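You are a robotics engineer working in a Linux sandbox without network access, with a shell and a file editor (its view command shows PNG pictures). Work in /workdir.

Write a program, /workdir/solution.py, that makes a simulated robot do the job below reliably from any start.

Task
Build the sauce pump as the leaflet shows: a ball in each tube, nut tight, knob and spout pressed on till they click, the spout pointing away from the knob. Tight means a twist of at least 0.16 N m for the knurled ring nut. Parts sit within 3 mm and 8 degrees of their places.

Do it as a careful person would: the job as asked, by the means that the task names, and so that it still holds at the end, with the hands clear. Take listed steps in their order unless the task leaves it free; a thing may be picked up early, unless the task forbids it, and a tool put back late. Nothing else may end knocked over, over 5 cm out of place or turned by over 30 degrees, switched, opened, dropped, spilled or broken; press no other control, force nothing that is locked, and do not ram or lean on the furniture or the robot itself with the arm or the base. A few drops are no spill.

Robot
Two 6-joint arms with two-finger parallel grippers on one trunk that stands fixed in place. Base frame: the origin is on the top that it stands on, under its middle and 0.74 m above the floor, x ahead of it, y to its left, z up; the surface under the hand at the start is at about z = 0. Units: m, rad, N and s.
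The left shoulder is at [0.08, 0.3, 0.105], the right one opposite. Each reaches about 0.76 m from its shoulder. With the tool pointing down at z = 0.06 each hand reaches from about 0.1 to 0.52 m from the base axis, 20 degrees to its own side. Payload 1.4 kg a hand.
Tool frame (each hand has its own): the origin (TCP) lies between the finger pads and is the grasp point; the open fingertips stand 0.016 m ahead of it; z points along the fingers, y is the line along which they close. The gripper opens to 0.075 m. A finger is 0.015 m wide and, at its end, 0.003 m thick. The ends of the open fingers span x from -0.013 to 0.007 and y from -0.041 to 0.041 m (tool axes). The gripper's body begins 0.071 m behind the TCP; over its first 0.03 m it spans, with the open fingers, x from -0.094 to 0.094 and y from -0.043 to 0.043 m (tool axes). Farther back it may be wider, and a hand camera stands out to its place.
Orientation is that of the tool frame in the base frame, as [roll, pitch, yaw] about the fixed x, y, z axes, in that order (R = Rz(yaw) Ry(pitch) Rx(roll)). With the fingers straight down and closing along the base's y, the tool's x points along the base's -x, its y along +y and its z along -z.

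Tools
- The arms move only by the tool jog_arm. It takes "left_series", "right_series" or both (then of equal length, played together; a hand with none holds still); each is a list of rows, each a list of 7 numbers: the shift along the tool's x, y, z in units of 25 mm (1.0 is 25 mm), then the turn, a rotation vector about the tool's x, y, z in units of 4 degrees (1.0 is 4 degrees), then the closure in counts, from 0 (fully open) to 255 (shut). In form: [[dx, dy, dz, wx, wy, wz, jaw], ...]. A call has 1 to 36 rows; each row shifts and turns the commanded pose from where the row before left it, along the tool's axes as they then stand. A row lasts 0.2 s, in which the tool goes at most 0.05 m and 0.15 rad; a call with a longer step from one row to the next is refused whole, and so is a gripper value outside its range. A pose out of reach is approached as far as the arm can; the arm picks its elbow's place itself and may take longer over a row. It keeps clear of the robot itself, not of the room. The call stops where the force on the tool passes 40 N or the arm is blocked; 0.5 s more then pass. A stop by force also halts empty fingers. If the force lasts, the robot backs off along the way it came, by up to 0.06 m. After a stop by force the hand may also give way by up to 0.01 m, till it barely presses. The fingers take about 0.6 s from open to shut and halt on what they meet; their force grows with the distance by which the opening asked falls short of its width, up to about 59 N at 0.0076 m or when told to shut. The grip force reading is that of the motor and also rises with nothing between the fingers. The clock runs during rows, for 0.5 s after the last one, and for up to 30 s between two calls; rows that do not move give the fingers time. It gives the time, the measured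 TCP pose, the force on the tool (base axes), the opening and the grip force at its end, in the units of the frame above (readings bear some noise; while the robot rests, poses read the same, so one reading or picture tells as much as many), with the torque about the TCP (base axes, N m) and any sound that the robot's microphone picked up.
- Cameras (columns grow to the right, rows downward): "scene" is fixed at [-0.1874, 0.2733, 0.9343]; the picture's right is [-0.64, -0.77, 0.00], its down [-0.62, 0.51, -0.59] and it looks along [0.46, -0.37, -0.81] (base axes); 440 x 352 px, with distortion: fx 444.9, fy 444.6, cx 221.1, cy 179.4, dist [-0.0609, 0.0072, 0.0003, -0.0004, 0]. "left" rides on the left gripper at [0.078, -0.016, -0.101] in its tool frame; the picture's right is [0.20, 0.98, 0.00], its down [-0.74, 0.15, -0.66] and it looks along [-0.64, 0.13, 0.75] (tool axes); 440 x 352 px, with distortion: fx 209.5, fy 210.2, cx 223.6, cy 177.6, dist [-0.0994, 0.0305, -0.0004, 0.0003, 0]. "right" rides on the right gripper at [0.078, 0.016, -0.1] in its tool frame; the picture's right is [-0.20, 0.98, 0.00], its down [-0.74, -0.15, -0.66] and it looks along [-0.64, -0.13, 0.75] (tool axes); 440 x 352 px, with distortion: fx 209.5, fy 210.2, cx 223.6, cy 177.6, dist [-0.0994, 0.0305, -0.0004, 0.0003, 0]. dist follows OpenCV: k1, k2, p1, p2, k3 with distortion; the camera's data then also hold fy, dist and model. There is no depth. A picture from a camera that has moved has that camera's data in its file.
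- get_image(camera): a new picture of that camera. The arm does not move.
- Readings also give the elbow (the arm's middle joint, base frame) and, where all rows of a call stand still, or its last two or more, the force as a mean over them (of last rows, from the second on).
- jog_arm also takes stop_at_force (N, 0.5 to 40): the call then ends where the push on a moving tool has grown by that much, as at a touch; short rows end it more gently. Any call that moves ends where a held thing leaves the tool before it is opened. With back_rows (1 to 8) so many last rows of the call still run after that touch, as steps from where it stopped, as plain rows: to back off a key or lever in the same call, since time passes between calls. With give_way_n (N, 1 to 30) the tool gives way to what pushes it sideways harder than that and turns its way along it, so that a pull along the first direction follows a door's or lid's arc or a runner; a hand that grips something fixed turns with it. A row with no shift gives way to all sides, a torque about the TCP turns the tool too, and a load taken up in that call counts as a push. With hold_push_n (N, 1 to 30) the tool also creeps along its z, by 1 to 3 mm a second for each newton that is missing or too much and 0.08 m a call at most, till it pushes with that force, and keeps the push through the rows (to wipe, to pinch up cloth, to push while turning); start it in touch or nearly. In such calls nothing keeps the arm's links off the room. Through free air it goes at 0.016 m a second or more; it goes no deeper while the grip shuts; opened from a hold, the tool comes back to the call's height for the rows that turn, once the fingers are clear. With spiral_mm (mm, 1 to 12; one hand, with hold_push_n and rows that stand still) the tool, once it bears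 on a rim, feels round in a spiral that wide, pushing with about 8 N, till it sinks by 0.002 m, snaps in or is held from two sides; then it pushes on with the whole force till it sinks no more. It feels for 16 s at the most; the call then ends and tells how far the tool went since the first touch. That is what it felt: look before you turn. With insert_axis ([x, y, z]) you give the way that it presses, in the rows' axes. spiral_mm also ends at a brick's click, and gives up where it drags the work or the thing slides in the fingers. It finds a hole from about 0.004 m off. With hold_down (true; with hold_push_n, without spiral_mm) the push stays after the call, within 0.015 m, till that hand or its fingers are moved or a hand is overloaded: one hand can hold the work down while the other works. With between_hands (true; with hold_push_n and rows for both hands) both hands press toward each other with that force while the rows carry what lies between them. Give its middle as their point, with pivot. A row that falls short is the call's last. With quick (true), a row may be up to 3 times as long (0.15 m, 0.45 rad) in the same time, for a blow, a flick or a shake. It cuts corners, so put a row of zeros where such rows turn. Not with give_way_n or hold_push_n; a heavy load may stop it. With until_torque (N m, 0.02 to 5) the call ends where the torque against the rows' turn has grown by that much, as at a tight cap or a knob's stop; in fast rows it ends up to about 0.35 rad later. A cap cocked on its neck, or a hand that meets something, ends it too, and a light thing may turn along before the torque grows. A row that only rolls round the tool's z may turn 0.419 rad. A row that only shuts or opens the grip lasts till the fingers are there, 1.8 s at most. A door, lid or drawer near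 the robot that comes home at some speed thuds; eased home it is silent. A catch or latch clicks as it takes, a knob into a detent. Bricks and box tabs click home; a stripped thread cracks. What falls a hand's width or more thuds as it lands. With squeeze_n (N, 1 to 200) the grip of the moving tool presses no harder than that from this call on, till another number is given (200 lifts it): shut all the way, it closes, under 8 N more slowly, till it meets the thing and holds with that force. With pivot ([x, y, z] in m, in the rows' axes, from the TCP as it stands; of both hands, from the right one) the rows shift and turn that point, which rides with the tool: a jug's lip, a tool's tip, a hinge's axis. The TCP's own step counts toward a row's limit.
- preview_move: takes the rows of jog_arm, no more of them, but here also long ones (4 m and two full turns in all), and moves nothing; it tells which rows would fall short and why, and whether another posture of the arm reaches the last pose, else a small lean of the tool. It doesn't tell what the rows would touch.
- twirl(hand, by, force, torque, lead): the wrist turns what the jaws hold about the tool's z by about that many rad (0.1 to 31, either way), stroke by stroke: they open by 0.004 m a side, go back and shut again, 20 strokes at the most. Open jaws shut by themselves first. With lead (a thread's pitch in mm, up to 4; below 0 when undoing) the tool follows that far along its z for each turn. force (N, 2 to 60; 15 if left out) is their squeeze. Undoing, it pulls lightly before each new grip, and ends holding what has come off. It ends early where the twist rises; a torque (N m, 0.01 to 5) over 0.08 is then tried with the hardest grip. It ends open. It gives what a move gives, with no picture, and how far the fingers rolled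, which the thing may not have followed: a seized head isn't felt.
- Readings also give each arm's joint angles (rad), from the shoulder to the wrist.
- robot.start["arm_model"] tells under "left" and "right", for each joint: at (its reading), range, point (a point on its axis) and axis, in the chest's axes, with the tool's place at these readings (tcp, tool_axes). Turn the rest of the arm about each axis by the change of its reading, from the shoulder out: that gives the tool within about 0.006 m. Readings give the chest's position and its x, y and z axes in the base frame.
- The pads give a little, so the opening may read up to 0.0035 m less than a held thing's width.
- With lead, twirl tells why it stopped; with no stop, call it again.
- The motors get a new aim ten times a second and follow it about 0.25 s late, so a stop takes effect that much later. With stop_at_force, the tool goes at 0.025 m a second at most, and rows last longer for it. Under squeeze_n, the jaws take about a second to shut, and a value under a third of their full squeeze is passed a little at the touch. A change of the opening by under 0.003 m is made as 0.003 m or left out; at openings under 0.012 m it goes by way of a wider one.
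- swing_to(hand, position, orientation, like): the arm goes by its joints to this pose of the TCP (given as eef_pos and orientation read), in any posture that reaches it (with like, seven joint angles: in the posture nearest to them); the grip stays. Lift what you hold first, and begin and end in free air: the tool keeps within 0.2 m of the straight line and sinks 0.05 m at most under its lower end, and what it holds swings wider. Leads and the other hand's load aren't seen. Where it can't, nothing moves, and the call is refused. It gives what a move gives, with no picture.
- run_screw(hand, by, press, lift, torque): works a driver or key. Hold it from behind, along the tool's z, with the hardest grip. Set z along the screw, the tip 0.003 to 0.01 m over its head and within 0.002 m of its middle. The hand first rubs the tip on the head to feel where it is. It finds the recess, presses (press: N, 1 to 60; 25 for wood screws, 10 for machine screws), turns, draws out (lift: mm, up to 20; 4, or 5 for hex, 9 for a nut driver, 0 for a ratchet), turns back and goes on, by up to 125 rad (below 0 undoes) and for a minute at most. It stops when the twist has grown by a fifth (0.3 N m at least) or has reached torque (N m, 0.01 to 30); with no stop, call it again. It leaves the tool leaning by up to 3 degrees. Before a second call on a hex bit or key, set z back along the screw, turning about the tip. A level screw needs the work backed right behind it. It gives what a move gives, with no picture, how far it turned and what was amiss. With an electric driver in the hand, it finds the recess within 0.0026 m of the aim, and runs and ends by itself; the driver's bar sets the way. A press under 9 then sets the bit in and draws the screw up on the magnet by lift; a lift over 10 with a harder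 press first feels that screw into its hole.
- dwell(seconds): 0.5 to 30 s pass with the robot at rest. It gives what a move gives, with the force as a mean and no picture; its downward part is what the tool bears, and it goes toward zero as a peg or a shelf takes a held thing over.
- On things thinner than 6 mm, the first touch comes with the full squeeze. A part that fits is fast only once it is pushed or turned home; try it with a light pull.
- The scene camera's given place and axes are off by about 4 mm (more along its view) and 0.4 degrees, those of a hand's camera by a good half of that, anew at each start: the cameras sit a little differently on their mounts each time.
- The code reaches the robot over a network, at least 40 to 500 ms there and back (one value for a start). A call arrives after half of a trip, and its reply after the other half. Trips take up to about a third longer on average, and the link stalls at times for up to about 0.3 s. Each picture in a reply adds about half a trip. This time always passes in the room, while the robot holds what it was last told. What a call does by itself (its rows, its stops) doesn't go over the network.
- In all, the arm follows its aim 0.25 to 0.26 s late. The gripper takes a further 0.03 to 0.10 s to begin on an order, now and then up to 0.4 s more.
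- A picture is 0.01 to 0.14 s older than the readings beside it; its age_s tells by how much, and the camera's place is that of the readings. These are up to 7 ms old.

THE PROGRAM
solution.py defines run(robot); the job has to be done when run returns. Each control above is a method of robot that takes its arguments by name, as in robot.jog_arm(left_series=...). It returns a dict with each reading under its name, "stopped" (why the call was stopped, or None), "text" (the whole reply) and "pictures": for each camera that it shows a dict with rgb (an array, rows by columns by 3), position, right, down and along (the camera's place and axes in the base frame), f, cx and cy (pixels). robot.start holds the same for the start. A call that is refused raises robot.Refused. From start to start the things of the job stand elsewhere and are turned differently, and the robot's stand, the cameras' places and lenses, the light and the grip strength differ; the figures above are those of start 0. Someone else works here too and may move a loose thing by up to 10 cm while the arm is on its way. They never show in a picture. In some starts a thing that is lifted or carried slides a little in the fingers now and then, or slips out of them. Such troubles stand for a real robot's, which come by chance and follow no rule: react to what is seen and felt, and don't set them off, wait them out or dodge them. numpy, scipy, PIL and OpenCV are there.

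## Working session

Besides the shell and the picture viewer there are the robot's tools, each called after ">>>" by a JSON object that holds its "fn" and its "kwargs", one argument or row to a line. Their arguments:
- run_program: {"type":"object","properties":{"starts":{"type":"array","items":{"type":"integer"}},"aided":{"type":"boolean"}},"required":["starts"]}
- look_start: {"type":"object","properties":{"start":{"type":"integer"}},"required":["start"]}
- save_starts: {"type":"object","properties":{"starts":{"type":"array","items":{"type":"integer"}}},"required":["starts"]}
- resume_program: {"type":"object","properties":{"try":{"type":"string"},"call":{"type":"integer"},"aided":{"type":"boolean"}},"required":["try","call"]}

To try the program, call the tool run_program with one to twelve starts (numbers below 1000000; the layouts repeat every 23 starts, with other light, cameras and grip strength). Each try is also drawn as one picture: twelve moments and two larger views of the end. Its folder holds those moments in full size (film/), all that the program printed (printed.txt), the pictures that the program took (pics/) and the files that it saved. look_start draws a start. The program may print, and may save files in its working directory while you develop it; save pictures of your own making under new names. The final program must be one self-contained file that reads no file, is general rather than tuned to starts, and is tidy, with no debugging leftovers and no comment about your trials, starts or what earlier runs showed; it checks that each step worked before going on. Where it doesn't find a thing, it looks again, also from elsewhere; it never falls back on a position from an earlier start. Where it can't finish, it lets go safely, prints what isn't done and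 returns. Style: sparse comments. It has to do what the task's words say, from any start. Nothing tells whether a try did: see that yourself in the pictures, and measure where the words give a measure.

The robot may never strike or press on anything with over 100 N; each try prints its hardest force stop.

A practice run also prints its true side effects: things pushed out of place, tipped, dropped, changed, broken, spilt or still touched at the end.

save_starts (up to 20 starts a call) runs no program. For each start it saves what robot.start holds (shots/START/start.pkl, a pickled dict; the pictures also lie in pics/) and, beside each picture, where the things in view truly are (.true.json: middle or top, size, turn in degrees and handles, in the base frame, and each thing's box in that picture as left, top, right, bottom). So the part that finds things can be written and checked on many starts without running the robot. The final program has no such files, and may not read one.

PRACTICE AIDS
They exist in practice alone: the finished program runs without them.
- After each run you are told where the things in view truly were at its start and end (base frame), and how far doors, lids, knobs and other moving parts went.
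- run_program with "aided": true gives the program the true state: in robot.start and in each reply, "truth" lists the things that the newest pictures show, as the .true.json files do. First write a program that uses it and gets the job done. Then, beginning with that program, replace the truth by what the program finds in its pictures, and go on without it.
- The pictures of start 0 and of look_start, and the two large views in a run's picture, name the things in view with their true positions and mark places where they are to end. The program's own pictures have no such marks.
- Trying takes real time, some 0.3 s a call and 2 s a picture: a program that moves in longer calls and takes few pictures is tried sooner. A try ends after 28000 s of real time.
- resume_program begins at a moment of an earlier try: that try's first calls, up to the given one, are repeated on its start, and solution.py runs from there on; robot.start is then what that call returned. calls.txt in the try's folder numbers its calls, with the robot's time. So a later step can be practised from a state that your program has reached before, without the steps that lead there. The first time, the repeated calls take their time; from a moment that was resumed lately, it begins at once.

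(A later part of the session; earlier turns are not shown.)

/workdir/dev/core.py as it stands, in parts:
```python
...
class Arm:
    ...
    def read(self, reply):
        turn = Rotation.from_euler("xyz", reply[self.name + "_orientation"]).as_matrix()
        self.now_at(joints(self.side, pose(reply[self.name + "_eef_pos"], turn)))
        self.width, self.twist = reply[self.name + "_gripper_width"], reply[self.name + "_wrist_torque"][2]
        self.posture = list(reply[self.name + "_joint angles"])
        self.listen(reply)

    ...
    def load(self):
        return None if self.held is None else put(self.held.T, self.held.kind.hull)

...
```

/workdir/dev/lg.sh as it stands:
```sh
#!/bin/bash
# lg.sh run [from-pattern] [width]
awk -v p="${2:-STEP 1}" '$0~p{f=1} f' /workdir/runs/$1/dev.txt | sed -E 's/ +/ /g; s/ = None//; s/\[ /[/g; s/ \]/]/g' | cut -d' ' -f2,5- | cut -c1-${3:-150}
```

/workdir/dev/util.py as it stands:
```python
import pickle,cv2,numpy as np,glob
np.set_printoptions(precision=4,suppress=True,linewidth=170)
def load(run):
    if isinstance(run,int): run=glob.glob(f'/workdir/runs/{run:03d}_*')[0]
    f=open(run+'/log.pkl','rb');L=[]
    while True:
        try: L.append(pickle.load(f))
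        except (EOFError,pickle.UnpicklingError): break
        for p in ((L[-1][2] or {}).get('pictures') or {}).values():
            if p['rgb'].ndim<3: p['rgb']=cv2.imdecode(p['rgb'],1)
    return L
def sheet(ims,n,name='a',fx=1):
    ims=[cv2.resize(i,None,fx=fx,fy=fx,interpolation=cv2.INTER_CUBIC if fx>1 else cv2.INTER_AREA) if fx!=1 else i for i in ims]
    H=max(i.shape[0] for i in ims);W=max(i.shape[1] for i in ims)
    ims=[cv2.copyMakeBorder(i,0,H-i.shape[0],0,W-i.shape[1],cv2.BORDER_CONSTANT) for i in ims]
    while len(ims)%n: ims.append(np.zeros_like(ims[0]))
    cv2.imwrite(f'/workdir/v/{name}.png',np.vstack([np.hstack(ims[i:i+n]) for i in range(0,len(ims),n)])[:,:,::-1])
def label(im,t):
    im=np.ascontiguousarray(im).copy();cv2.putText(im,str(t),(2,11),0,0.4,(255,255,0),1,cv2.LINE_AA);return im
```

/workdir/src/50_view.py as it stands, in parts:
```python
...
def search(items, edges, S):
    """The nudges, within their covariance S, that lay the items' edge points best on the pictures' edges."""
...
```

```bash
cd /workdir; cat src/90_job.py
```

```text
# ---------------------------------------------------------------- the job

ANY_WAY = about(2, all_round(24))
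# Where the parts' feet come to rest, above that of the body.
PLUNGER_SEAT, LID_SEAT = 0.082, CROCK_TOP - CROCK_FLOOR
NUT_START, NUT_SEAT, COLLAR_SEAT, KNOB_SEAT, SPOUT_SEAT = 0.123, 0.114, 0.138, 0.186, 0.113
ROD_TOP = PLUNGER_SEAT + 0.115


class Job(Hands):
    def one(self, kind):
        return self.all_of(kind)[0]

    def loose(self, kind):
        """The one of a kind that is in a hand, or else any that is not built in yet."""
        return max((t for t in self.all_of(kind) if t not in self.built), key=lambda t: t.hand is not None)

    def recover(self, failures):
        """Gets the hands out of whatever they are in, and finds what is missing."""
        for arm in self.arms:
            thing = arm.held
            lost = thing is not None and not self.has_hold(arm)
            if lost:
                place = thing.where()[:3, 3]
                thing.hand = arm.held = None
                self.reset(thing, shift(*place[:2], -1), resting(0))
            if arm.usable:
                with contextlib.suppress(Trouble):
                    arm.retrace()
            if lost:
                arm.jaw = 0.0
                self.look(arm)
                thing.missed_in = self.views[-1]
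        for thing in sorted(self.things, key=lambda t: (t.kind is not CROCK) + RANDOM.random()):
            if thing.missed_in:
                with contextlib.suppress(Trouble if thing.kind is BOARD else ()):
                    self.refind(thing)
                thing.missed_in = None
        for arm in self.arms:
            if arm.held is not None and failures:
                self.park(arm)
                self.check_hold(arm)
                if failures % 3 == 0:
                    self.put_down(arm)

    def refind(self, thing):
        since = thing.missed_in
        with contextlib.suppress(Trouble):
            if thing.T[2, 3] > -0.5 and self.look_over(thing, thing.T):
                return thing.blind_spots.append(since.T[:3, 3])
        riders, before = self.built[1:] if thing.kind is CROCK else [], thing.T
        self.things = [t for t in self.things if t not in riders]
        try:
            self.locate(thing, since, (thing.T[:3, 3], 0.13))
        finally:
            self.things += riders
        if thing.kind is CROCK:
            thing.T = thing.T @ about(2, np.pi * (before[:3, 0] @ thing.T[:3, 0] < 0))
            for rider in riders:
                self.reset(rider, thing.T @ inv(before) @ rider.T, resting(0.003, 0.03 * (not rider.kind.lathed)))

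    def fit_in(self, thing, seat, spare):
        arm, index = self.bring(thing, seat)
        self.release(arm, thing.hold.width + spare)
        self.withdraw(arm)
        self.unsettle()
        return arm, index

    def build_in(self, thing, seat, drop=0.001, spare=0.012):
        """Puts a thing into its seat, where it is to sink by drop once it is let go, and sees that it has."""
        arm, index = self.fit_in(thing, seat, spare)
        turn, votes, seen_at = 0.05 * (not thing.kind.lathed), [], None
        spans = [0.0015, 0.0015, 0.001, 0.01, 0.01, turn]

        def assume_seated():
            self.reset(thing, over(seat.poses()[index], -drop), spans)

        while len(votes) < 4 and -2 < sum(votes) < 1:
            assume_seated()
            self.built.append(thing)
            try:
                self.look_over(thing, thing.T) if votes else self.sight(arm, thing)
            finally:
                self.built.remove(thing)
            view, first = self.views[-1], thing.T
            self.refit(view, [thing], [0.002, 0.002, 0.006, 0.08, 0.08, 3 * turn], put(first, thing.kind.shape.middle))
            if thing.T[2, 3] < first[2, 3] - 0.005:  # it cannot be under its seat, so that is another part
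                self.reset(thing, first, spans)
            off, presence = gap(over(seat.poses()[index], -drop), thing.T), self.presence(view, thing, spans)
            if presence < 0.15:
                votes.append(-1 if presence < 0 else 0)
            elif off[2] < 0.006 and size(off[:2]) < 0.007 and lean(thing.T) < 0.1:
                votes.append(1)
            else:
                votes.append(-1)
                seen_at = thing.T
        if votes[-1] < 1:
            assume_seated()
        if sum(votes) < 0:
            if seen_at is None:
                thing.missed_in = self.views[-1]
            else:
                self.reset(thing, seen_at, np.repeat([0.002, 0.03], 3))
            raise Trouble(f"the {thing.kind.name} is not in its place")
        self.built.append(thing)
        self.unsettle()

    def on_body(self, x, z, entry, turns=ANY_WAY, **options):
        """A seat at x and z of the body, whose fit begins at the height entry."""
        return Seat(self.one(BODY), shift(x, 0, z) @ turns, entry - z, **options)

    def nut_seat(self):
        z = NUT_START + 0.004
        return self.on_body(BIG_TUBE, z, ROD_TOP - 0.014, clear=ROD_TOP - z, guide=self.one(PLUNGER))

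    def spout_seat(self):
        turns = np.radians(np.arange(-130, 131, 10))
        return self.on_body(SMALL_TUBE, SPOUT_SEAT + 0.001, TUBE_TOP, about(2, turns), cost=0.3 * abs(turns))

    def prospect(self, T):
        """What the two hardest parts would cost to put on, if the body stood at T."""
        real, total = self.things, 0.0
        parts = [(self.one(NUT), self.nut_seat, PLUNGER, PLUNGER_SEAT), (self.one(SPOUT), self.spout_seat, KNOB, KNOB_SEAT)]
        self.things = [t for t in real if t.kind in (CROCK, BOARD, LEAFLET)] + [Thing(BODY, T)]
        try:
            for thing, seat, kind, z in parts:
                self.things.append(Thing(kind, T @ shift(BIG_TUBE, 0, z)))
                grasps = Grasps.lying(thing.kind, self.rests_for(thing)[0], lambda P: 0 * P[..., 2])
                costs = [self.best_place(arm, thing, seat(), grasps, grasps.cost)[0] for arm in self.arms if arm.usable]
                total += min(costs + [20])
        finally:
            self.things = real
        return total

    def body(self):
        crock = self.one(CROCK)
        self.built[:] = [crock]
        T = shift(z=CROCK_FLOOR) @ about(2, np.array([0, np.pi]))
        costs = 1.5 * np.array([self.prospect(crock.T @ each) for each in T])
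        self.build_in(self.one(BODY), Seat(crock, T, 0.025, LID_SEAT, costs - costs.min(), tolerance=0.0012), 0)

    def peer(self, x):
        """Looks straight down into the tube at x of the body. Returns the view, unless something is in the way."""
        mouth, options = put(self.one(BODY).T, np.array([x, 0, TUBE_TOP])), []
        for arm in (each for each in self.arms if each.usable):
            cameras = self.outlooks(arm, mouth[None], 0.15, 0.2, 20000)[1]
            cameras[:, :3, 3] = mouth + np.outer(RANDOM.uniform(0.12, 0.2, len(cameras)), UP)
            uv = arm.first_view.lens(put(inv(cameras), mouth))
            cameras = cameras[(abs(uv - [220, 85]) < [150, 50]).all(1)]
            q = arm.solve(cameras @ inv(arm.eye()))
            q = q[leeway(q) > 0.05]
            q = q[np.argsort(size((q - arm.q) * SWEEP) + RANDOM.uniform(0, 0.05, len(q)))]
            i = self.first_clear(arm, q, 0.015)
            if i is not None:
                options.append((size((q[i] - arm.q) * SWEEP) + arm.parked, arm, q[i]))
        if options:
            _, arm, q = min(options, key=lambda option: option[0])
            self.park(self.other(arm))
            self.travel(arm, q, settle=True)
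            self.sight(arm, self.one(BODY))
            view, eye = self.views[-1], put(inv(self.one(BODY).T), self.views[-1].T[:3, 3])
            if size(eye[:2] - [x, 0]) < 0.008 and view.sees(view.project(mouth + circle(0.012, 0))).all():
                return view

    def tube_holds(self, kind, x):
        """The floor of a tube is far brighter than its wall, till a ball or the spring's coils hide it."""
        big, verdicts = x == BIG_TUBE, []
        for _ in range(4):
            with contextlib.suppress(Trouble):
                view = self.peer(x)
                if view is None:
                    continue

                def brightness(radii, heights, percentile=50):
                    P = np.vstack([circle(r, z, x * 1000) for r, z in grid(radii, heights)]) / 1000
                    return np.percentile(pick(view.rgb, view.project(put(self.one(BODY).T, P))).mean(1), percentile)

                floor = brightness([1, 2.5, 4], [16]) if kind is BALL else brightness([11, 12], [70, 80], 75)
                verdicts.append(floor / brightness([14.8 if big else 7.8], [90, 100, 110]) < (4.0 if big else 2.5))
                if verdicts[-1] or len(verdicts) == 2:
                    break
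        return any(verdicts) or not verdicts

    def drop_in(self, kind, x, z):
        thing = self.loose(kind)
        self.fit_in(thing, self.on_body(x, z, TUBE_TOP, tolerance=0.0013), 0.008)
        self.reset(thing, over(thing.T, -1), resting(0))
        if not self.tube_holds(kind, x):
            thing.missed_in = self.views[-1]
            raise Trouble(f"the {kind.name} is not in its tube")
        self.things.remove(thing)

    def first_ball(self):
        self.drop_in(BALL, BIG_TUBE, TUBE_TOP)

    def second_ball(self):
        self.drop_in(BALL, SMALL_TUBE, TUBE_TOP)

    def spring(self):
        self.drop_in(SPRING, BIG_TUBE, TUBE_TOP - 0.025)

    def plunger(self):
        self.build_in(self.one(PLUNGER), self.on_body(BIG_TUBE, PLUNGER_SEAT + 0.006, TUBE_TOP), 0.006)

    def draw_near(self, lid):
        arm, W = self.way_to_drag(lid)
        G = inv(lid.T) @ W
        self.come_over(arm, lid, W[0] @ shift(z=-0.025), 0.0)
        arm.drive(arm.line(lid.T @ G[0], 0.006))
        down = np.pad(np.ones(len(G) + 4), 5, "linear_ramp")
        path = arm.solve(over(lid.T @ np.pad(G, ((7, 7), (0, 0), (0, 0)), "edge"), -HOOK * down))
        arm.drive(path, arm.effort(path, -np.outer(8 * down, UP), 0.016 * UP))
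        lid.T = shift(*(W[-1] - W[0])[:3, 3]) @ lid.T
        self.withdraw(arm)
        self.look(arm)
        self.locate(lid, self.views[-1], (lid.T[:3, 3], 0.13))

    def lid(self):
        lid = self.one(LID)
        for _ in range(4):
            if lid.hand is None and size(abs(lid.T[:2, 3]) - [0.06, 0.3]) > 0.52 and self.lid_cost(lid, lid.T) > 7:
                self.draw_near(lid)
        self.build_in(lid, self.on_body(0, LID_SEAT + 0.001, TUBE_TOP, np.eye(4)[None], clear=ROD_TOP - LID_SEAT))

    def nut(self):
        self.build_in(self.one(NUT), self.nut_seat(), 0.004)

    def tighten(self):
        nut, body = self.one(NUT), self.one(BODY)

        def stand():
            return shift(*put(body.T, np.array([BIG_TUBE, 0, TUBE_TOP]))[:2], nut.T[2, 3])

        for span in (90, 45):
            arm, _, G = self.round_grip(nut, stand(), -np.radians(span))
            if arm:
                break
        else:
            raise Trouble("no hand can turn the nut")
        self.come_over(arm, nut, stand() @ G[0] @ shift(z=-0.025), 0.068)
        firm = 0
        for _ in range(1800 // span):
            self.touch_up(arm, nut, lambda: stand() @ G[0], 0.0015)
            try:
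                arm.set_jaw(0, 30)
                if abs(arm.width - 0.046) > 0.004:
                    raise Trouble("the fingers missed the nut")
                tight, done = self.stroke(arm, arm.solve(stand() @ G), 0.3 * firm)
            finally:
                arm.trail = []
                arm.set_jaw(0.068)
                self.unsettle()
                self.loosen([nut], [0, 0, 0.001, 0, 0, 0])
            firm = firm + 1 if tight else 0
            if firm == 2:
                break
            arm.drive(arm.solve(stand() @ G[done::-2]))
        self.withdraw(arm)
        self.sight(arm, nut)
        if firm < 2 or nut.T[2, 3] - body.T[2, 3] > (NUT_START + NUT_SEAT) / 2:
            raise Trouble("the nut does not come down tight")

    def collar(self):
        z = COLLAR_SEAT + 0.013 * sum(t.kind is COLLAR for t in self.built)
        self.build_in(self.loose(COLLAR), self.on_body(BIG_TUBE, z + 0.003, ROD_TOP, guide=self.one(PLUNGER)), 0.003, 0.01)

    def hush(self):
        for arm in self.arms:
            arm.heard = ""

    def knob(self):
        self.hush()
        self.build_in(self.one(KNOB), self.on_body(BIG_TUBE, KNOB_SEAT + 0.001, ROD_TOP, guide=self.one(PLUNGER)))

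    def spout(self):
        self.hush()
        self.build_in(self.one(SPOUT), self.spout_seat(), spare=0.01)

    def inspect(self, thing):
        """Sees from above which way a thing points that may have swung round on its post."""
        for turn in (0.2, 0.2, 0.3, 0.6):
            self.loosen([thing], [0, 0, 0.001, 0, 0, turn])
            if not (self.look_over(thing, thing.T) or self.observe(self.views[-1], [thing], 5).get(thing)):
                thing.T = max(thing.T @ about(2, all_round(120)), key=lambda T: self.agreement(thing, T, self.views[-1:]))
            elif self.P[(self.slots[thing][5],) * 2] < 0.03 ** 2:
                return
        raise Trouble(f"the {thing.kind.name} is not to be seen in its place")

    def swing(self, thing, angle):
        """Pushes the spout's pipe round by about this angle, or by as much of it as a hand can."""

        def stand():
            return shift(*thing.T[:3, 3]) @ about(2, yaw(thing.T))

        for part in (1, 0.5, 0.25):
            arm, G = self.round_push(thing, stand(), part * angle)
            if arm:
                break
        else:
            raise Trouble(f"no hand can swing the {thing.kind.name} round")
        self.come_over(arm, thing, stand() @ G[0] @ shift(z=-0.025), 0.0)
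        self.touch_up(arm, thing, lambda: stand() @ G[0], 0.002)
        arm.drive(arm.solve(stand() @ G[1:]), shake=1.0)
        thing.T = thing.T @ about(2, part * angle)
        self.withdraw(arm)
        self.unsettle()

    def push_home(self, thing):
        """Turns a thing that sits loosely on its post to the way the body points, if it has a way, and presses it on."""
        has_way = not thing.kind.lathed

        def lack():
            return has_way * float(yaw(inv(thing.where()) @ self.one(BODY).T))

        def stand():
            return shift(*thing.T[:3, 3]) @ about(2, has_way * yaw(thing.T))

        for _ in range(8):
            if has_way:
                self.inspect(thing)
            if self.clicked():
                if abs(lack()) > np.radians(8):
                    raise Spoilt(f"the {thing.kind.name} has clicked on askew")
                return
            arm, hold, G = self.round_grip(thing, stand(), lack()) if abs(lack()) < 0.4 else (None, None, None)
            if arm is None and abs(lack()) < 0.05:
                raise Trouble(f"no hand can grip the {thing.kind.name} in its place")
            if arm is None:
                self.swing(thing, lack())
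                continue
            self.come_over(arm, thing, stand() @ G[0] @ shift(z=-0.025), hold.width + 0.02)
            self.touch_up(arm, thing, lambda: stand() @ G[0], 0.0015)
            try:
                self.grip(arm, thing, inv(thing.T) @ stand() @ G[0], hold)
                for _ in range(3):
                    if abs(lack()) > 0.025:
                        self.swivel(arm, lack())
                        self.unsettle()
                        self.look(arm)
                        self.follow_pump()
                if abs(lack()) < 0.06:
                    self.press(arm)
            finally:
                self.release(arm, hold.width + 0.02)
                self.withdraw(arm)
                self.unsettle()
        raise Trouble(f"the {thing.kind.name} does not click on as it should")

    def clear_hands(self):
        for arm in self.arms:
            if arm.held is not None:
                self.put_down(arm)
            self.park(arm)

    def steps(self):
        return [("finding the parts", self.survey), ("body in the crock", self.body),
                ("ball in the big tube", self.first_ball), ("ball in the small tube", self.second_ball),
                ("spring", self.spring), ("plunger", self.plunger), ("lid", self.lid), ("nut on", self.nut),
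                ("nut tight", self.tighten), ("first collar", self.collar), ("second collar", self.collar),
                ("knob on", self.knob), ("knob clicked", lambda: self.push_home(self.one(KNOB))),
                ("spout on", self.spout), ("spout turned and clicked", lambda: self.push_home(self.one(SPOUT))),
                ("hands clear", self.clear_hands)]

    def attempt(self, step, times=12):
        """Tries a step till it works, shunning postures that have failed. Returns what went wrong if it never does."""
        for arm in self.arms:
            arm.mishaps, arm.aim_known = [], False
        for failures in range(times):
            self.intent = None
            try:
                self.recover(failures)
                return step()
            except Spoilt as error:
                return error
            except Exception as error:
                trouble = error
                if self.intent:
                    self.intent[0].mishaps.append(self.intent[1])
        return trouble


def run(robot):
    job = Job(robot)
    steps = job.steps()
    for k, (_, step) in enumerate(steps):
        trouble = job.attempt(step)
        if trouble:
            print(f"Stopped: {trouble}. Not done: {', '.join(name for name, _ in steps[k:-1]) or 'hands clear'}.")
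            for thing in job.things:
                thing.missed_in = None
            job.attempt(job.clear_hands, 3)
            return
    print("The pump is built.")
```

```bash
cd /workdir; ls runs/041_start312 | head -20; dev/lg.sh 041_start312 "STEP 0" 200 | head -120
```

```text
calls.txt
dev.txt
film
film.png
log.pkl
pics
printed.txt
shots.pkl
solution.py
state0.pkl
state1.pkl
state2.pkl
state3.pkl
trouble135.pkl
trouble175.pkl
trouble204.pkl
trouble250.pkl
trouble280.pkl
trouble309.pkl
trouble338.pkl
0 ==== STEP 0 finding the parts
7 best_guess leaflet . = (0.174 0.379 T[556.8 95.3 0.]l0y21 0)
7 best_guess leaflet . = (0.197 0.305 T[579.8 75.4 0.]l0y-146 0)
7 best_guess leaflet . = (0.275 0.684 T[530.3 -21.2 0.]l0y-85 0)
17 look right None leaf+81/111.6mm P0
19 look right None leaf+95/23.9mm P0
21 look right None leaf+92/5.9mm P0
23 look right None leaf+92/0.6mm P0
25 look right None leaf+95/4.5mm P0
27 look right None leaf+94/2.8mm P0
29 look right None P0
31 look right None leaf+93/1.7mm P0
34 look left None P0
36 look left None leaf+81/21.5mm P0
38 look left None leaf+97/13.1mm P0
41 look left None P0
41 best_guess board . = (0.212 0.338 T[450.8 -436.6 0.]l0y-43 0)
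41 best_guess board . = (0.188 0.447 T[374.6 88.3 0.]l0y53 0)
41 best_guess board . = (0.228 0.586 T[380.2 -282.5 0.]l0y50 0)
41 best_guess board . = (0.212 0.317 T[397.6 75.2 0.]l0y43 0)
41 best_guess board . = (0.328 0.570 T[381.9 -404.2 0.]l0y137 0)
41 best_guess board . = (0.213 0.628 T[364.3 -381.2 0.]l0y-42 0)
41 best_guess board . = (0.313 0.607 T[380.6 -405.7 0.]l0y-44 0)
41 calibrate . 5304 15 18
41 best_guess crock . = (0.486 0.622 T[257.3 -72.9 1.2]l0y48 0)
41 best_guess knob . = (0.711 0.699 T[249. -268.3 5.1]l0y30 0.000)
41 best_guess lid . = (0.522 0.466 T[319.2 270.8 0.9]l0y-69 0)
41 calibrate . 8163 18 18
41 calibrate . 8381 18 18
41 > locate crock None
41 best_guess crock . crock None = (0.490 0.611 T[257.2 -72.8 1.7]l0y47 0)
41 > locate knob None
41 best_guess knob . knob None = (0.652 0.696 T[248.9 -268.6 5.6]l0y125 0.000)
41 > locate lid None
41 best_guess lid . lid None = (0.620 0.652 T[320.7 270.1 0.1]l0y111 0)
41 > locate body None
41 best_guess body . body None = (0.347 0.566 T[244.8 110.9 0.3]l0y-136 0.000)
41 > locate plunger None
41 best_guess plunger . plunger None = (0.393 0.550 T[332. 46.3 1.7]l0y131 0.000)
41 > locate nut None
41 best_guess nut . nut None = (0.634 0.528 T[118.3 68.8 3.1]l0y-118 0)
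41 > locate collar None
41 best_guess collar . collar None = (0.388 0.431 T[324.8 -519. 7.2]l30y54 0.150)
41 > locate collar None
41 best_guess collar . collar None = (0.232 0.390 T[381.9 -169.1 18.8]l104y-134 0.100)
41 > look_over collar T[381.9 -169.1 18.8]l104y-134
43 look left collar boar+64 croc+68 P0
43 best_guess collar . collar None = (0.199 0.621 T[276. -395.9 8.5]l37y-64 0.150)
43 > locate spout None
43 best_guess spout . spout None = (0.449 0.340 T[376.9 -155.7 13.7]l97y-41 0.150)
43 > locate spring None
43 best_guess spring . spring None = (0.606 0.533 T[159.8 -331. 2.6]l0y166 0.000)
43 > locate ball None
43 best_guess ball . ball None = (0.567 0.653 T[240.3 -437.1 0.]l0y76 0)
43 > locate ball None
43 best_guess ball . ball None = (0.175 0.332 T[263.2 -389.1 13.5]l0y132 0)
43 > look_over ball T[263.2 -389.1 13.5]l0y132
46 look right ball boar+69 coll+67 coll+67 spou+40 P0
46 best_guess ball . ball None = (0.166 0.377 T[261.8 -389. 10.2]l0y-100 0)
46 > look_over ball T[261.8 -389. 10.2]l0y-100
48 look right ball boar+67 coll+71 coll+71 spri+78 P0
48 best_guess ball . ball None = (0.217 0.391 T[262.3 -388.8 10.9]l0y127 0)
48 > look_over crock T[257.7 -75.8 -0.1]l0y47
50 REFIT crock 0.49>0.66 [0.6 2. -0. 0.1 -0. 0.4]
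50 look right crock = True leaf+93 lid+38 body+42 spou+33 croc+49/0.9mm P0
50 look_over crock T[257.7 -75.8 -0.1]l0y47 = True
50 truth crock [0.259, -0.068] [0.0, 0.11] y48 t0
50 things ['leafletT[632.3 -30.9 0.1]l0y-75', 'boardT[387.3 -406.1 -0.]l0y-46', 'crockT[258.4 -73.5 -0.]l0y48', 'knobT[248.6 -267.7 9.8]l1y125', 'lidT[320.5 271.4 0.]l0y111', 'bodyT[244.8 110.7 0.]l0y
50 ==== STEP 1 body in the crock
54 plan body seat 6 = (left T[-30.9 -1.7 117.]l150y-90 . 0.056 seat 1) T[-30.9 -1.7 117.]l150y-90
54 > pick left body T[-30.9 -1.7 117.]l150y-90 . 0.056
57 look left body = True leaf+87 boar+72 croc+50 lid+60 plun+53 body+49/0.4mm P50
58 reach T[258. 141.6 136.]l150y135 0.002 miss [0.3 -0.5 1.4] bias [0. 0. 0. 0. 0. 0.]
59 look left body = True leaf+83 croc+58 lid+53 plun+33 body+45/0.2mm P58
61 reach T[265.7 133.7 116.9]l150y135 0.001 miss [0.1 0.7 -0.3] bias [1. 2. -5. -0. 0. 3.]
62 look left body = True leaf+82 croc+56 lid+55 plun+35 body+43/0.2mm P56
63 set_jaw 0 200 w 34.6
65 look left body = True leaf+86 boar+63 croc+58 lid+62 plun+63 body+48/0.2mm P58 held T[57.1 -30.9 102.6]l150y-90
65 plan body seat 20 = (left T[-30.8 -2.2 117.4]l150y-90 . 0.000 seat 1) T[-30.8 -2.2 117.4]l150y-90
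65 > lower left seat 1
67 look left body = True leaf+93 boar+56 croc+65 plun+52 spou+38 body+49/0.1mm P65 held T[57.1 -30.8 102.7]l150y-90
68 reach T[277. -50.1 233.7]l150y138 0.002 miss [1.2 0.3 0.7] bias [1. 1. -3. -0. 0. 2.]
69 look left body = True leaf+95 boar+55 croc+61 plun+48 spou+39 body+50/0.1mm P61 held T[57.1 -30.8 102.7]l150y-90
71 reach T[276.9 -50.1 155.7]l150y138 0.001 miss [0.6 -0.4 0.5] bias [1. -5. -3. 1. 2. -0.]
72 look left body = True leaf+95 boar+55 croc+64 plun+57 body+46/0.7mm P64 held T[57.6 -30.7 102.4]l150y-90
75 reach T[277. -50.3 155.7]l149y138 0.001 miss [-0.2 -0.5 -0.5] bias [-2. -1. -8. 1. 2. -3.]
76 look left body = True leaf+95 boar+54 croc+66 plun+57 body+48/0.3mm P66 held T[57.9 -30.7 102.2]l149y-90
76 > sink left seat 1 0.018 0.003
76 height left seat 1 = 0.030
77 height left seat 1 = 0.019
77 sink left seat 1 0.018 0.003 = True
77 > sink left seat 1 0 0.006
77 height left seat 1 = 0.019
78 height left seat 1 = 0.003
79 height left seat 1 = 0.001
79 sink left seat 1 0 0.006 = True
79 > release left 0.048
80 set_jaw 0.048 w 47.5
82 look left body = True leaf+93 boar+58 croc+60 plun+57 body+36/1.8mm P47
82 presence . body . = 0.288
82 truth crock [0.259, -0.068] [0.0, 0.11] y48 t0 | body [0.261, -0.067] [0.008, 0.138] y-132 t0
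82 ==== STEP 2 ball in the big tube
85 plan ball seat 6 = (right T[0.9 3.4 17.6]l172y75 . 0.033 seat 19) T[0.9 3.4 17.6]l172y75
85 > pick right ball T[0.9 3.4 17.6]l172y75 . 0.033
88 look right ball = True boar+56 coll+65 coll+65 ball-3 ball+62/2.5mm P0
88 !! pick the ball has moved
88 TROUBLE the ball has moved
90 > look_over ball T[262.3 -388.8 10.]l0y127
92 REFIT ball 0.04>0.37 [3.2 -8.5 0.1 0. 0. 0.]
92 look right ball = True boar+70 coll+72 coll+72 spri+53 ball+50 P0
92 look_over ball T[262.3 -388.8 10.]l0y127 = True
92 plan ball seat 6 = (right T[3.4 -0. 17.1]l172y-0 . 0.033 seat 0) T[3.4 -0. 17.1]l172y-0
92 > pick right ball T[3.4 -0. 17.1]l172y-0 . 0.033
94 REFIT ball 0.21>0.66 [-1.9 -1. 0. 0. -0. -0.]
94 look right ball = True boar+65 coll+72 coll+72 spri+39 ball+31 P0
95 reach T[240.9 -433.3 39.5]l173y76 0.002 miss [0.7 -1.3 0.6] bias [0. 0. 0. 0. 0. 0.]
96 look right ball = True boar+67 coll+67 coll+67 spri+28 ball+63/0.4mm P0
97 reach T[240.6 -433.4 39.6]l173y76 0.002 miss [-0.2 0.2 0.3] bias [0. 0. 0. 0. 0. 0.]
98 look right ball = True boar+71 coll+71 coll+71 spri+49 ball+65/0.2mm P0
102 reach T[239.9 -436.2 17.8]l173y76 0.001 miss [1.1 -0.2 -1.2] bias [-1. 9. 6. -23. -4. 3.]
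```

```bash
cd /workdir; cat mk.sh build.sh; ls dev; cat dev/big.py dev/cs.py
```

```text
#!/bin/bash
# mk.sh [run-folder step]: dev build, optionally resuming from a saved state
cd /workdir; if [ -n "$1" ]; then echo "RESUME=('/workdir/runs/$1/state$2.pkl',$2)" > dev/_r.py; grep "STEP $2 " runs/$1/dev.txt; else echo "RESUME=None" > dev/_r.py; fi
./build.sh dev/log.py dev/trace.py dev/_r.py ${MAIN:-dev/p_main.py}
#!/bin/bash
# build.sh [dev files...]: concatenates src into solution.py (and dev/core.py for offline use)
cd /workdir; cat src/*.py > dev/core.py; cat dev/core.py "$@" > solution.py
_m.py
_r.py
_t.py
ba.py
ba2.py
ba7.pkl
ba7b.pkl
big.py
bl.py
bl2.py
boxcal.py
cal_cache.py
cand_037.py
cc.py
cc2.py
ce.py
core.py
crops.py
cs.py
e1.py
e2.py
ed.py
em.py
em2.py
em7.pkl
fake.py
fallback_029.py
fg.py
fing.py
fing2.py
fr.py
fr2.py
geo.py
gl.py
h1.py
h2.py
h3.py
hx.py
hx2.py
ie.py
kin.py
lag.pkl
lagscan.py
lead.py
lg.sh
log.py
mass.py
ms.py
mv.py
nutlog.py
nutraw.py
off.py
ov.py
p_dith.py
p_exp.py
p_fric.py
p_grip.py
p_main.py
p_press.py
p_self.py
p_survey.py
p_trunk.py
pe.py
pl.py
pl2.py
poses7.pkl
pro.py
py
rp.py
rv.py
s1.py
s2.py
s3.py
s4.py
s5.py
s6.py
s7.py
sc.py
self2.py
self_ev.pkl
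self_ev.py
sh.py
shapes0.py
sl.py
sp.py
sp2.pkl
sp2.py
spb.py
spf.py
src_037
t1.py
t2.py
tk.py
tr.py
trace.py
util.py
x_knob.py
x_nut.py
import sys,glob,cv2,numpy as np
d=f'/workdir/runs/{sys.argv[1]}/pics';ims=[]
for n in sys.argv[2:]:
    p=glob.glob(f'{d}/{int(n):03d}_*.png')[0];im=cv2.imread(p)[:260].astype(np.float32)/255
    im=np.uint8(255*im**0.7);im=cv2.resize(im,None,fx=1.6,fy=1.6,interpolation=cv2.INTER_CUBIC);cv2.putText(im,n,(2,im.shape[0]-5),0,0.6,(0,255,255),1);ims.append(im)
while len(ims)%2: ims.append(ims[0]*0)
cv2.imwrite('/tmp/cs.png',np.vstack([np.hstack(ims[i:i+2]) for i in range(0,len(ims),2)]))
import sys,glob,json,os,cv2,numpy as np
# cs.py run t0 t1 [step] : contact sheet of the program's pictures
run,t0,t1=sys.argv[1],float(sys.argv[2]),float(sys.argv[3]);step=int(sys.argv[4]) if len(sys.argv)>4 else 1
d=f'/workdir/runs/{run}'
calls=[l.split() for l in open(d+'/calls.txt')]
gi=[(int(c[0]),float(c[1])) for c in calls if c[3]=='get_image']
allp=sorted(p for p in glob.glob(d+'/pics/*.png') if not os.path.basename(p).startswith('000'))
allp.sort(key=lambda p:int(os.path.basename(p).split('_')[0]))
print(len(gi),len(allp))
sel=[(p,c,t) for p,(c,t) in zip(allp,gi) if t0<=t<=t1][::step]
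ims=[]
for p,c,t in sel:
    im=cv2.imread(p)[:260]; im=cv2.resize(im,None,fx=0.73,fy=0.73,interpolation=cv2.INTER_AREA)
    cv2.putText(im,f'{os.path.basename(p)[:-4]} c{c} {t:.0f}s',(2,im.shape[0]-5),0,0.45,(0,255,255),1);ims.append(im)
n=5
while len(ims)%n: ims.append(ims[0]*0)
cv2.imwrite('/tmp/cs.png',np.vstack([np.hstack(ims[i:i+n]) for i in range(0,len(ims),n)]));print(len(sel))
```

```bash
cd /workdir; ls shots | tr '\n' ' '; echo; ls shots/$(ls shots | head -1) shots/$(ls shots | head -1)/pics; ls runs | cut -d_ -f1 | uniq -c | tail -20; ls runs/*/dev.txt | wc -l; cat dev/ce.py; cat dev/off.py
```

```text
0 1 10 11 12 13 14 15 16 17 18 19 2 20 21 22 23 24 25 26 27 28 29 3 30 31 312 313 314 315 316 319 32 320 321 33 34 35 36 37 38 39 4 5 6 7 8 9 
shots/0:
pics
start.pkl

shots/0/pics:
000_left.json
000_left.png
000_left.true.json
000_right.json
000_right.png
000_right.true.json
000_scene.json
000_scene.png
000_scene.true.json
      6 020
      8 021
      1 022
      1 023
      8 024
     10 025
     10 026
      1 027
      1 028
     10 029
      4 030
      1 031
      1 032
     10 033
     12 034
     12 035
      1 036
     12 037
     11 038
     12 041
100
from util import *
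import re,sys,core as C
from core import *
N={'collar':'portion collar','knob':'pump knob','nut':'knurled ring nut'}
for d in sorted(sum((glob.glob('/workdir/runs/'+a+'*') for a in sys.argv[2:]),[])):
    L=open(d+'/dev.txt').read().splitlines();step=None;want={}
    for i,l in enumerate(L):
        m=re.search(r'==== STEP (\d+) (.*)',l)
        if m: step=m.group(2)
        if step and sys.argv[1] in step and re.search(r'> sink \w+ seat \d+ [\d.]+ 0.003',l):
            rest=L[i+1:i+40];k=[j for j,x in enumerate(rest) if re.search(r'> release|look |!!',x)][0]
            want[int(l.split()[0])]=(step[:6],sum('wiggle' in x for x in rest[:k]),'rel' if 'release' in rest[k] else '---', 'THUD' if any('thud' in x for x in rest[:k+3]) else '')
    if not want: continue
    log=load(d);shots={};f=open(d+'/shots.pkl','rb')
    while True:
        try: s=pickle.load(f)
        except Exception: break
        if s[0] in want: shots[s[0]]=s
    for n,w in want.items():
        if n not in shots or not log[n][2].get('truth'): continue
        tr=log[n][2]['truth'];_,VT,th,_=shots[n];pl=[T for k,T in th if k=='plunger'][0];top=put(pl,.115*UP)
        T=min((T for k,T in th if k==sys.argv[1]),key=lambda T:size(T[:3,3]-top));mid=put(T,globals()[sys.argv[1].upper()].shape.middle)
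        P=[o for o in tr if o['name']=='plunger'];Q=[o for o in tr if o['name']==N[sys.argv[1]] and o['centre'][2]>.19]
        if not P or not Q: continue
        true=np.subtract(Q[0]['centre'],P[0]['centre']);bel=mid-put(pl,PLUNGER.shape.middle);ray=unit(mid-VT[:3,3]);h=unit(ray[:2]);M=np.array([h,[-h[1],h[0]]])
        print(d[-12:],n,*w,'pitch',round(np.degrees(np.arcsin(-ray[2]))),'true',(M@true[:2]*1000).round(),'bel',(M@bel[:2]*1000).round(1),'dz',round((true-bel)[2]*1000),'tilt',Q[0]['tilt'],'plt',P[0]['tilt'],round(np.degrees(lean(pl)),1))
"""offline replay of a final-build run from its pics"""
import sys,glob,json,os,cv2,numpy as np,pickle
import core as C
from core import *
from scipy.spatial.transform import Rotation as Ro
np.set_printoptions(precision=3,suppress=True,linewidth=200)
def pic(p):
    d=json.load(open(p[:-4]+'.json'));d['rgb']=cv2.imread(p)[...,::-1].copy();return d
class Rob:
    class Refused(Exception): pass
    def __init__(s,run):
        d=f'/workdir/runs/{run}'
        s.pics=sorted((p for p in glob.glob(d+'/pics/*.png') if not os.path.basename(p).startswith('000')),key=lambda p:int(os.path.basename(p).split('_')[0]))
        s.start=pickle.load(open(f'/workdir/shots/{run.split("start")[1]}/start.pkl','rb'));s.k=0
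    def get_image(s,camera):
        p=s.pics[s.k];s.k+=1;return dict(text='',pictures={camera:pic(p)})
    def next_arm(s): return int('right' in os.path.basename(s.pics[s.k]))
def surveyed(run,seed=0,count=None):
    C.RANDOM.bit_generator.state=np.random.default_rng(seed).bit_generator.state
    r=Rob(run);j=Job(r)
    def snap():
        arm=j.arms[r.next_arm()];o=j.other(arm);o.now_at(j.stance(o,PARKING[0]));return arm
    for n in range(6):
        arm=snap();j.views.append(j.photograph(arm))
        if arm.first_view is None: arm.first_view,arm.usable=j.views[-1],True;j.sight_fingers(arm.first_view)
        if n==2: j.note_table();j.landmark(LEAFLET,j.views)
    j.note_table()
    for n in range(12): j.look(snap())
    j.note_table()
    def look_at(*a,focus=None,**k):
        print('  extra look',os.path.basename(r.pics[r.k]));
        if r.k>(count or 24): raise Trouble('no more')
        return j.look(snap(),focus)
    j.look_at=look_at
    return j,r
if __name__=='__main__':
    for seed in range(int(sys.argv[2])):
        j,r=surveyed(sys.argv[1],seed)
        bg=j.best_guess
        def g(kind,*a,**k):
            o=bg(kind,*a,**k)
            if kind in (BALL,SPOUT): print('  ',kind.name,np.round(o[:2],2),None if o[2] is None else put(o[2],kind.shape.middle))
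            return o
        j.best_guess=g
        try: j.chart()
        except Trouble as e: print(e)
        for t in j.things:
            if t.kind in (BALL,SPOUT): print(t.kind.name,put(t.T,t.kind.shape.middle),'tip',put(t.T,np.array([.073,0,.047])) if t.kind is SPOUT else '')
```

```bash
cd /workdir; cat dev/log.py dev/trace.py dev/p_main.py; cat dev/ed.py
```

```text
import pickle as _pk, time as _time, traceback as _tb, os as _os
np.set_printoptions(precision=3,suppress=True,linewidth=200)
class Logged:
    def __init__(s,robot):
        s.r=robot; s.start=robot.start; s.Refused=robot.Refused; s.f=open('log.pkl','wb'); s.n=0; s.t=0; s.truth={}; s.put('start',{},robot.start)
    def put(s,n,a,r):
        s.t=r.get('time',s.t)
        if r.get('pictures') and r.get('truth') is not None: s.last=r['truth']
        r=dict(r); r['pictures']={k:{**p,'rgb':cv2.imencode('.png',np.asarray(p['rgb'],np.uint8)[:(400 if k=='scene' else ROWS)])[1]} for k,p in (r.get('pictures') or {}).items()}
        _pk.dump((n,a,r),s.f); s.f.flush()
    def __getattr__(s,n):
        def f(**a):
            r=getattr(s.r,n)(**a); s.n+=1; s.put(n,a,r); return r
        return f
KINDS={'sauce crock':CROCK,'pump body':BODY,'plunger':PLUNGER,'pump lid':LID,'knurled ring nut':NUT,'portion collar':COLLAR,'pump knob':KNOB,'valve ball':BALL,'parts board':BOARD,'leaflet':LEAFLET,'pump spring':SPRING,'pump spout':SPOUT}
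def tpose(o): return shift(*o['centre'][:2],o['foot_top_z'][0])@about(2,np.radians(o['yaw']))
def _named():
    D={k:v for k,v in globals().items() if isinstance(v,(type,Kind,Shape))}
    for k,v in list(D.items()):
        if isinstance(v,Kind):
            D[k+'.shape']=v.shape
            for i,h in enumerate([*v.holds,*v.turning]): D[f'{k}.h{i}']=h
    for k in ('FINGERS','STOUT_FINGERS'):
        for i,h in enumerate(globals()[k]): D[f'{k}{i}']=h
    return D
def dump(job,path):
    ids={id(v):k for k,v in _named().items() if not(isinstance(v,type) and v.__module__!=Kind.__module__)};ids[id(job.robot)]='robot'
    class P(_pk.Pickler):
        def persistent_id(s,o): return ids.get(id(o))
    views,job.views=job.views,job.views[-2:]
    with open(path,'wb') as f: P(f).dump(job)
    job.views=views
def undump(path,robot):
    D=_named();D['robot']=robot
    class U(_pk.Unpickler):
        def persistent_load(s,k): return D[k]
    return U(open(path,'rb')).load()

_out=None;_R=None;_depth=[0]
def say(*a):
    global _out
    if _out is None: _out=open('dev.txt','w')
    print(f'{_R.n:4d} {_R.t:6.1f} {_time.process_time():5.1f}',' '*_depth[0],*a,file=_out,flush=True)
def _nm(o):
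    if isinstance(o,Thing): return o.kind.name
    if isinstance(o,(Kind,Arm)): return o.name
    if isinstance(o,(float,np.floating)): return f'{o:.3f}'
    if isinstance(o,(int,bool,np.bool_,np.integer,str)) or o is None: return str(o)
    if isinstance(o,tuple): return '('+' '.join(map(_nm,o))+')'
    if isinstance(o,np.ndarray) and o.shape==(4,4): return f'T{(o[:3,3]*1000).round(1)}l{np.degrees(lean(o)):.0f}y{np.degrees(yaw(o)):.0f}'
    if isinstance(o,Seat): return 'seat' if o.base else 'spare'
    return '.'
def _wrap(cls,name,after=None,enter=False):
    f=getattr(cls,name)
    def g(s,*a,**k):
        if enter: say('>',name,*map(_nm,a))
        _depth[0]+=1
        try: r=f(s,*a,**k)
        except Trouble as e:
            _depth[0]-=1
            if not getattr(e,'told',0): say('!!',name,e);e.told=1
            raise
        _depth[0]-=1
        if not enter or r is not None: say(name,*map(_nm,a),'=',_nm(r),*(after(s,r,*a) if after else ()))
        return r
    setattr(cls,name,g)
_sup={};_fit=fit
def fit(items,S):
    r=_fit(items,S)
    for it,x,s,l in zip(items,r[0],r[3],r[4]): _sup[it[1]]=(s,l,size(x[:3])*1000,r[5])
    return r
_obs=Belief.observe
def _observe(s,view,things,sure=0):
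    _sup.clear();r=_obs(s,view,things,sure)
    if not sure: view.note=getattr(view,'note','')+' '+' '.join(f"{t.kind.name[:4]}{'+' if ok else '-'}{_sup[t.kind.shape][0]*100:.0f}"+(f'/{_sup[t.kind.shape][2]:.1f}mm' if len(things)==1 else '') for t,ok in r.items())
    if not hasattr(view,'n'): view.n=_R.n
    _pk.dump((view.n,view.T,[(t.kind.name,t.where()) for t in s.things],view.free.shape),_shots);_shots.flush()
    return r
Belief.observe=_observe
_wrap(Scout,"look",lambda s,r,*a:[getattr(s.views[-1],'note',''),f'P{s.share(s.views[-1],s.pump())[0]*100:.0f}',*(['held',_nm(a[0].held.T)] if a[0].held else [])])
_wrap(Scout,'best_guess');_wrap(Belief,'calibrate',lambda s,r,V:[round(sum(v.found for v in V)),sum(v.found>0 for v in V),len(V)]);_wrap(Planner,'plan',lambda s,r,*a:[_nm(r[1])])
_wrap(Arm,'reach',lambda s,r,T,*a:['miss',(gap(s.tool(),T)[:3]*1000).round(1),'bias',(s.bias*1000).round()])
_wrap(Arm,'set_jaw',lambda s,r,*a:['w',round(s.width*1000,1)])
_wrap(Hands,'height');_wrap(Scout,'presence');_wrap(Hands,'stroke');_wrap(Hands,'wiggle');_wrap(Job,'tube_holds');_wrap(Planner,'round_grip',lambda s,r,*a:[_nm(r[2][0]),len(r[2]),r[1].cost] if r[0] else []);_wrap(Hands,'swivel');_wrap(Job,'peer',enter=True);_wrap(Scout,'look_over',enter=True)
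for _n in ('inspect','swing','draw_near'): _wrap(Job,_n,enter=True)
for _n in ('locate','pick','lower','sink','release','press'):
    if hasattr(Hands,_n): _wrap(Hands,_n,enter=True)
_rf=Belief.refit
def _refit(s,view,things,*a,**k):
    b=s.share(view,things)[0];T=things[0].T;r=_rf(s,view,things,*a,**k)
    if r: say('REFIT',things[0].kind.name,f'{b:.2f}>{s.share(view,things)[0]:.2f}',(gap(T,things[0].T)*[1000,1000,1000,57,57,57]).round(1))
    _pk.dump((view.n if hasattr(view,'n') else _R.n,view.T,[(t.kind.name,t.where()) for t in s.things],view.free.shape),_shots)
    return r
Belief.refit=_refit
_read=Arm.read
def _rd(s,reply):
    _read(s,reply)
    if _R and (reply.get('stopped') or any(w in reply['text'].lower() for w in ('sound','click','thud','hear','crack'))): say('TEXT',reply.get('stopped'),[l for l in reply['text'].splitlines() if l.startswith('heard')])
Arm.read=_rd
def start_dev(robot,resume=None):
    global _R,_shots
    _R=Logged(robot);_shots=open('shots.pkl','wb')
    return Job(_R) if resume is None else undump(resume,_R)
def truth_line():
    return ' | '.join(f"{KINDS[o['name']].name} {o['centre'][:2]} {o['foot_top_z']} y{o['yaw']:.0f} t{o['tilt']}" for o in getattr(_R,'last',[]) if o['name'] in KINDS and o['foot_top_z'][1]>.012 and KINDS[o['name']] not in(LEAFLET,BOARD) and any(size(np.subtract(o['centre'],p['centre'])[:2])<.08 for p in _R.last if p['name']=='sauce crock'))

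class Over(BaseException): pass
def run(robot):
    job=start_dev(robot,RESUME[0] if RESUME else None);rec=Job.recover
    def guard(f):
        def g(*a):
            if _R.t>3600: raise Over
            try: return f(*a)
            except Exception as e:
                say('TROUBLE',e if isinstance(e,Trouble) else ''.join(_tb.format_exc().splitlines(True)[-9:]));dump(job,f'trouble{_R.n}.pkl');notes.append(f'{k}:{str(e)[4:44]}');raise
        return g
    Job.recover=guard(rec);notes=[]
    try:
        for k,(name,step) in enumerate(job.steps()):
            if RESUME and k<RESUME[1]: continue
            dump(job,f'state{k}.pkl');say('==== STEP',k,name)
            if job.attempt(guard(step),8): print('failed',name);break
            say('truth',truth_line())
            if k==0: say('things',[t.kind.name+_nm(t.T) for t in job.things])
    except Over: print('over',name)
    print('cpu',round(_time.process_time()),'calls',_R.n,notes[:8])
import glob
def path(f): return glob.glob(f'/workdir/src/{f}_*.py')[0] if f.isdigit() else '/workdir/'+f
def sub(f,a,b):
    f=path(f);s=open(f).read()
    if s.count(a)!=1: print('FAILED',f,repr(a[:70]),s.count(a));return
    open(f,'w').write(s.replace(a,b))
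def cut(f,a,b,new):
    f=path(f);s=open(f).read();assert s.count(a)==1,(f,a,s.count(a));i=s.index(a);j=s.index(b,i+1) if b else len(s);open(f,'w').write(s[:i]+new+s[j:])
```

```bash
cd /workdir; cat > dev/bs.py <<'E'
import glob,json,re,sys,numpy as np
N={'ball':'valve ball','collar':'portion collar','spring':'pump spring','spout':'pump spout'}
kind=sys.argv[1]
def truth(s):
    o=[]
    for c in ('scene','left','right'):
        d=json.load(open(f'/workdir/shots/{s%23}/pics/000_{c}.true.json'))
        d=d if isinstance(d,list) else d.get('things',d)
        for t in d:
            if t['name']==N[kind] and not any(np.hypot(*(np.array(t['centre'][:2])-p[:2]))<.004 for p in o): o.append(np.array(t['centre']))
    return o
for d in sorted(glob.glob('/workdir/runs/0[234]*/dev.txt')):
    if int(d.split('/')[-2][:3])<int(sys.argv[2]): continue
    s=int(d.split('start')[1].split('/')[0]);L=open(d).read().split('==== STEP 1')[0].splitlines();tr=truth(s);out=[]
    for l in L:
        if '> locate '+kind in l: out.append('|')
        m=re.search(r'best_guess %s .*= \(([-\d.]+) ([-\d.]+) T\[([^\]]*)\]'%kind,l)
        if m:
            p=np.array(m.group(3).split(),float)/1000;e=min([np.hypot(*(p-t)[:2]) for t in tr]+[9])
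            out.append(f"{'' if e<.015 else 'X'}{float(m.group(1)):.2f}/{float(m.group(2)):.2f}")
    if out: print(d.split('/')[-2],s%23,len(tr),*out)
E
dev/py bs.py ball 29
```

```text
030_start108 16 2 | 0.58/0.62 | 0.61/0.58
030_start117 2 1 | 0.64/0.68 | X0.64/0.60
030_start131 16 2 | 0.64/0.65 | 0.52/0.57
030_start25 2 1 | 0.67/0.67 | X0.57/0.58
033_start200 16 2 | 0.58/0.68 | 0.59/0.67
033_start201 17 2 | 0.56/0.60 | 0.55/0.59
033_start202 18 1 | X0.52/0.65 | 0.48/0.60
033_start203 19 2 | 0.41/0.65 | 0.20/0.57 0.29/0.62
033_start204 20 2 | 0.59/0.64 | 0.23/0.38 0.32/0.48
033_start205 21 2 | 0.59/0.66 | 0.40/0.55
033_start206 22 2 | 0.75/0.68 | 0.64/0.64
033_start207 0 2 | 0.68/0.69 | 0.30/0.44 0.29/0.41
033_start208 1 1 | X0.66/0.55 | 0.53/0.64
033_start209 2 1 | 0.49/0.68 | X0.38/0.65
034_start212 5 2 | 0.58/0.67 | 0.60/0.60
034_start213 6 0 | X0.50/0.58 | X0.49/0.56
034_start214 7 1 | 0.46/0.65 | X0.40/0.50
034_start215 8 1 | 0.69/0.68 | X0.60/0.61
034_start216 9 2 | 0.67/0.69 | 0.46/0.62
034_start217 10 1 | 0.67/0.68 | X0.39/0.55
034_start218 11 1 | X0.54/0.62 | 0.34/0.59
034_start219 12 1 | X0.41/0.67 | 0.35/0.59
034_start220 13 2 | 0.37/0.49 | 0.12/0.50 0.18/0.51
034_start221 14 2 | 0.52/0.69 | 0.38/0.64
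034_start222 15 2 | 0.58/0.65 | 0.31/0.51
034_start223 16 2 | 0.57/0.61 | 0.54/0.60
035_start231 1 1 | 0.47/0.61 | X0.44/0.57
035_start232 2 1 | 0.62/0.68 | X0.59/0.56
035_start233 3 1 | X0.58/0.69 | 0.56/0.65
035_start234 4 0 | X0.65/0.68 | X0.51/0.66
035_start236 6 0 | X0.51/0.62 | X0.54/0.53
035_start238 8 1 | 0.62/0.68 | X0.48/0.60
035_start241 11 1 | X0.44/0.59 | 0.37/0.56
035_start243 13 2 | 0.64/0.63 | 0.13/0.35 0.28/0.50
035_start246 16 2 | 0.55/0.67 | 0.55/0.63
035_start249 19 2 | 0.49/0.64 | 0.26/0.52 0.32/0.55
035_start251 21 2 | 0.56/0.67 | 0.55/0.65
035_start252 22 2 | 0.67/0.66 | 0.66/0.67
041_start214 7 1 | 0.48/0.62 | X0.20/0.45 X0.35/0.54
041_start304 5 2 | 0.67/0.67 | 0.47/0.69
041_start306 7 1 | 0.52/0.50 | X0.45/0.55
041_start310 11 1 | X0.65/0.64 | 0.24/0.56
041_start312 13 2 | 0.57/0.65 | X0.17/0.33 X0.17/0.38 X0.22/0.39
041_start315 16 2 | 0.64/0.67 | 0.52/0.68
041_start324 2 1 | 0.59/0.64 | X0.39/0.67
041_start325 3 1 | X0.56/0.66 | 0.53/0.62
041_start331 9 2 | 0.64/0.70 | 0.37/0.53
041_start335 13 2 | 0.61/0.69 | 0.37/0.45
041_start338 16 2 | 0.55/0.67 | 0.50/0.62
041_start343 21 2 | 0.56/0.68 | 0.44/0.67
```

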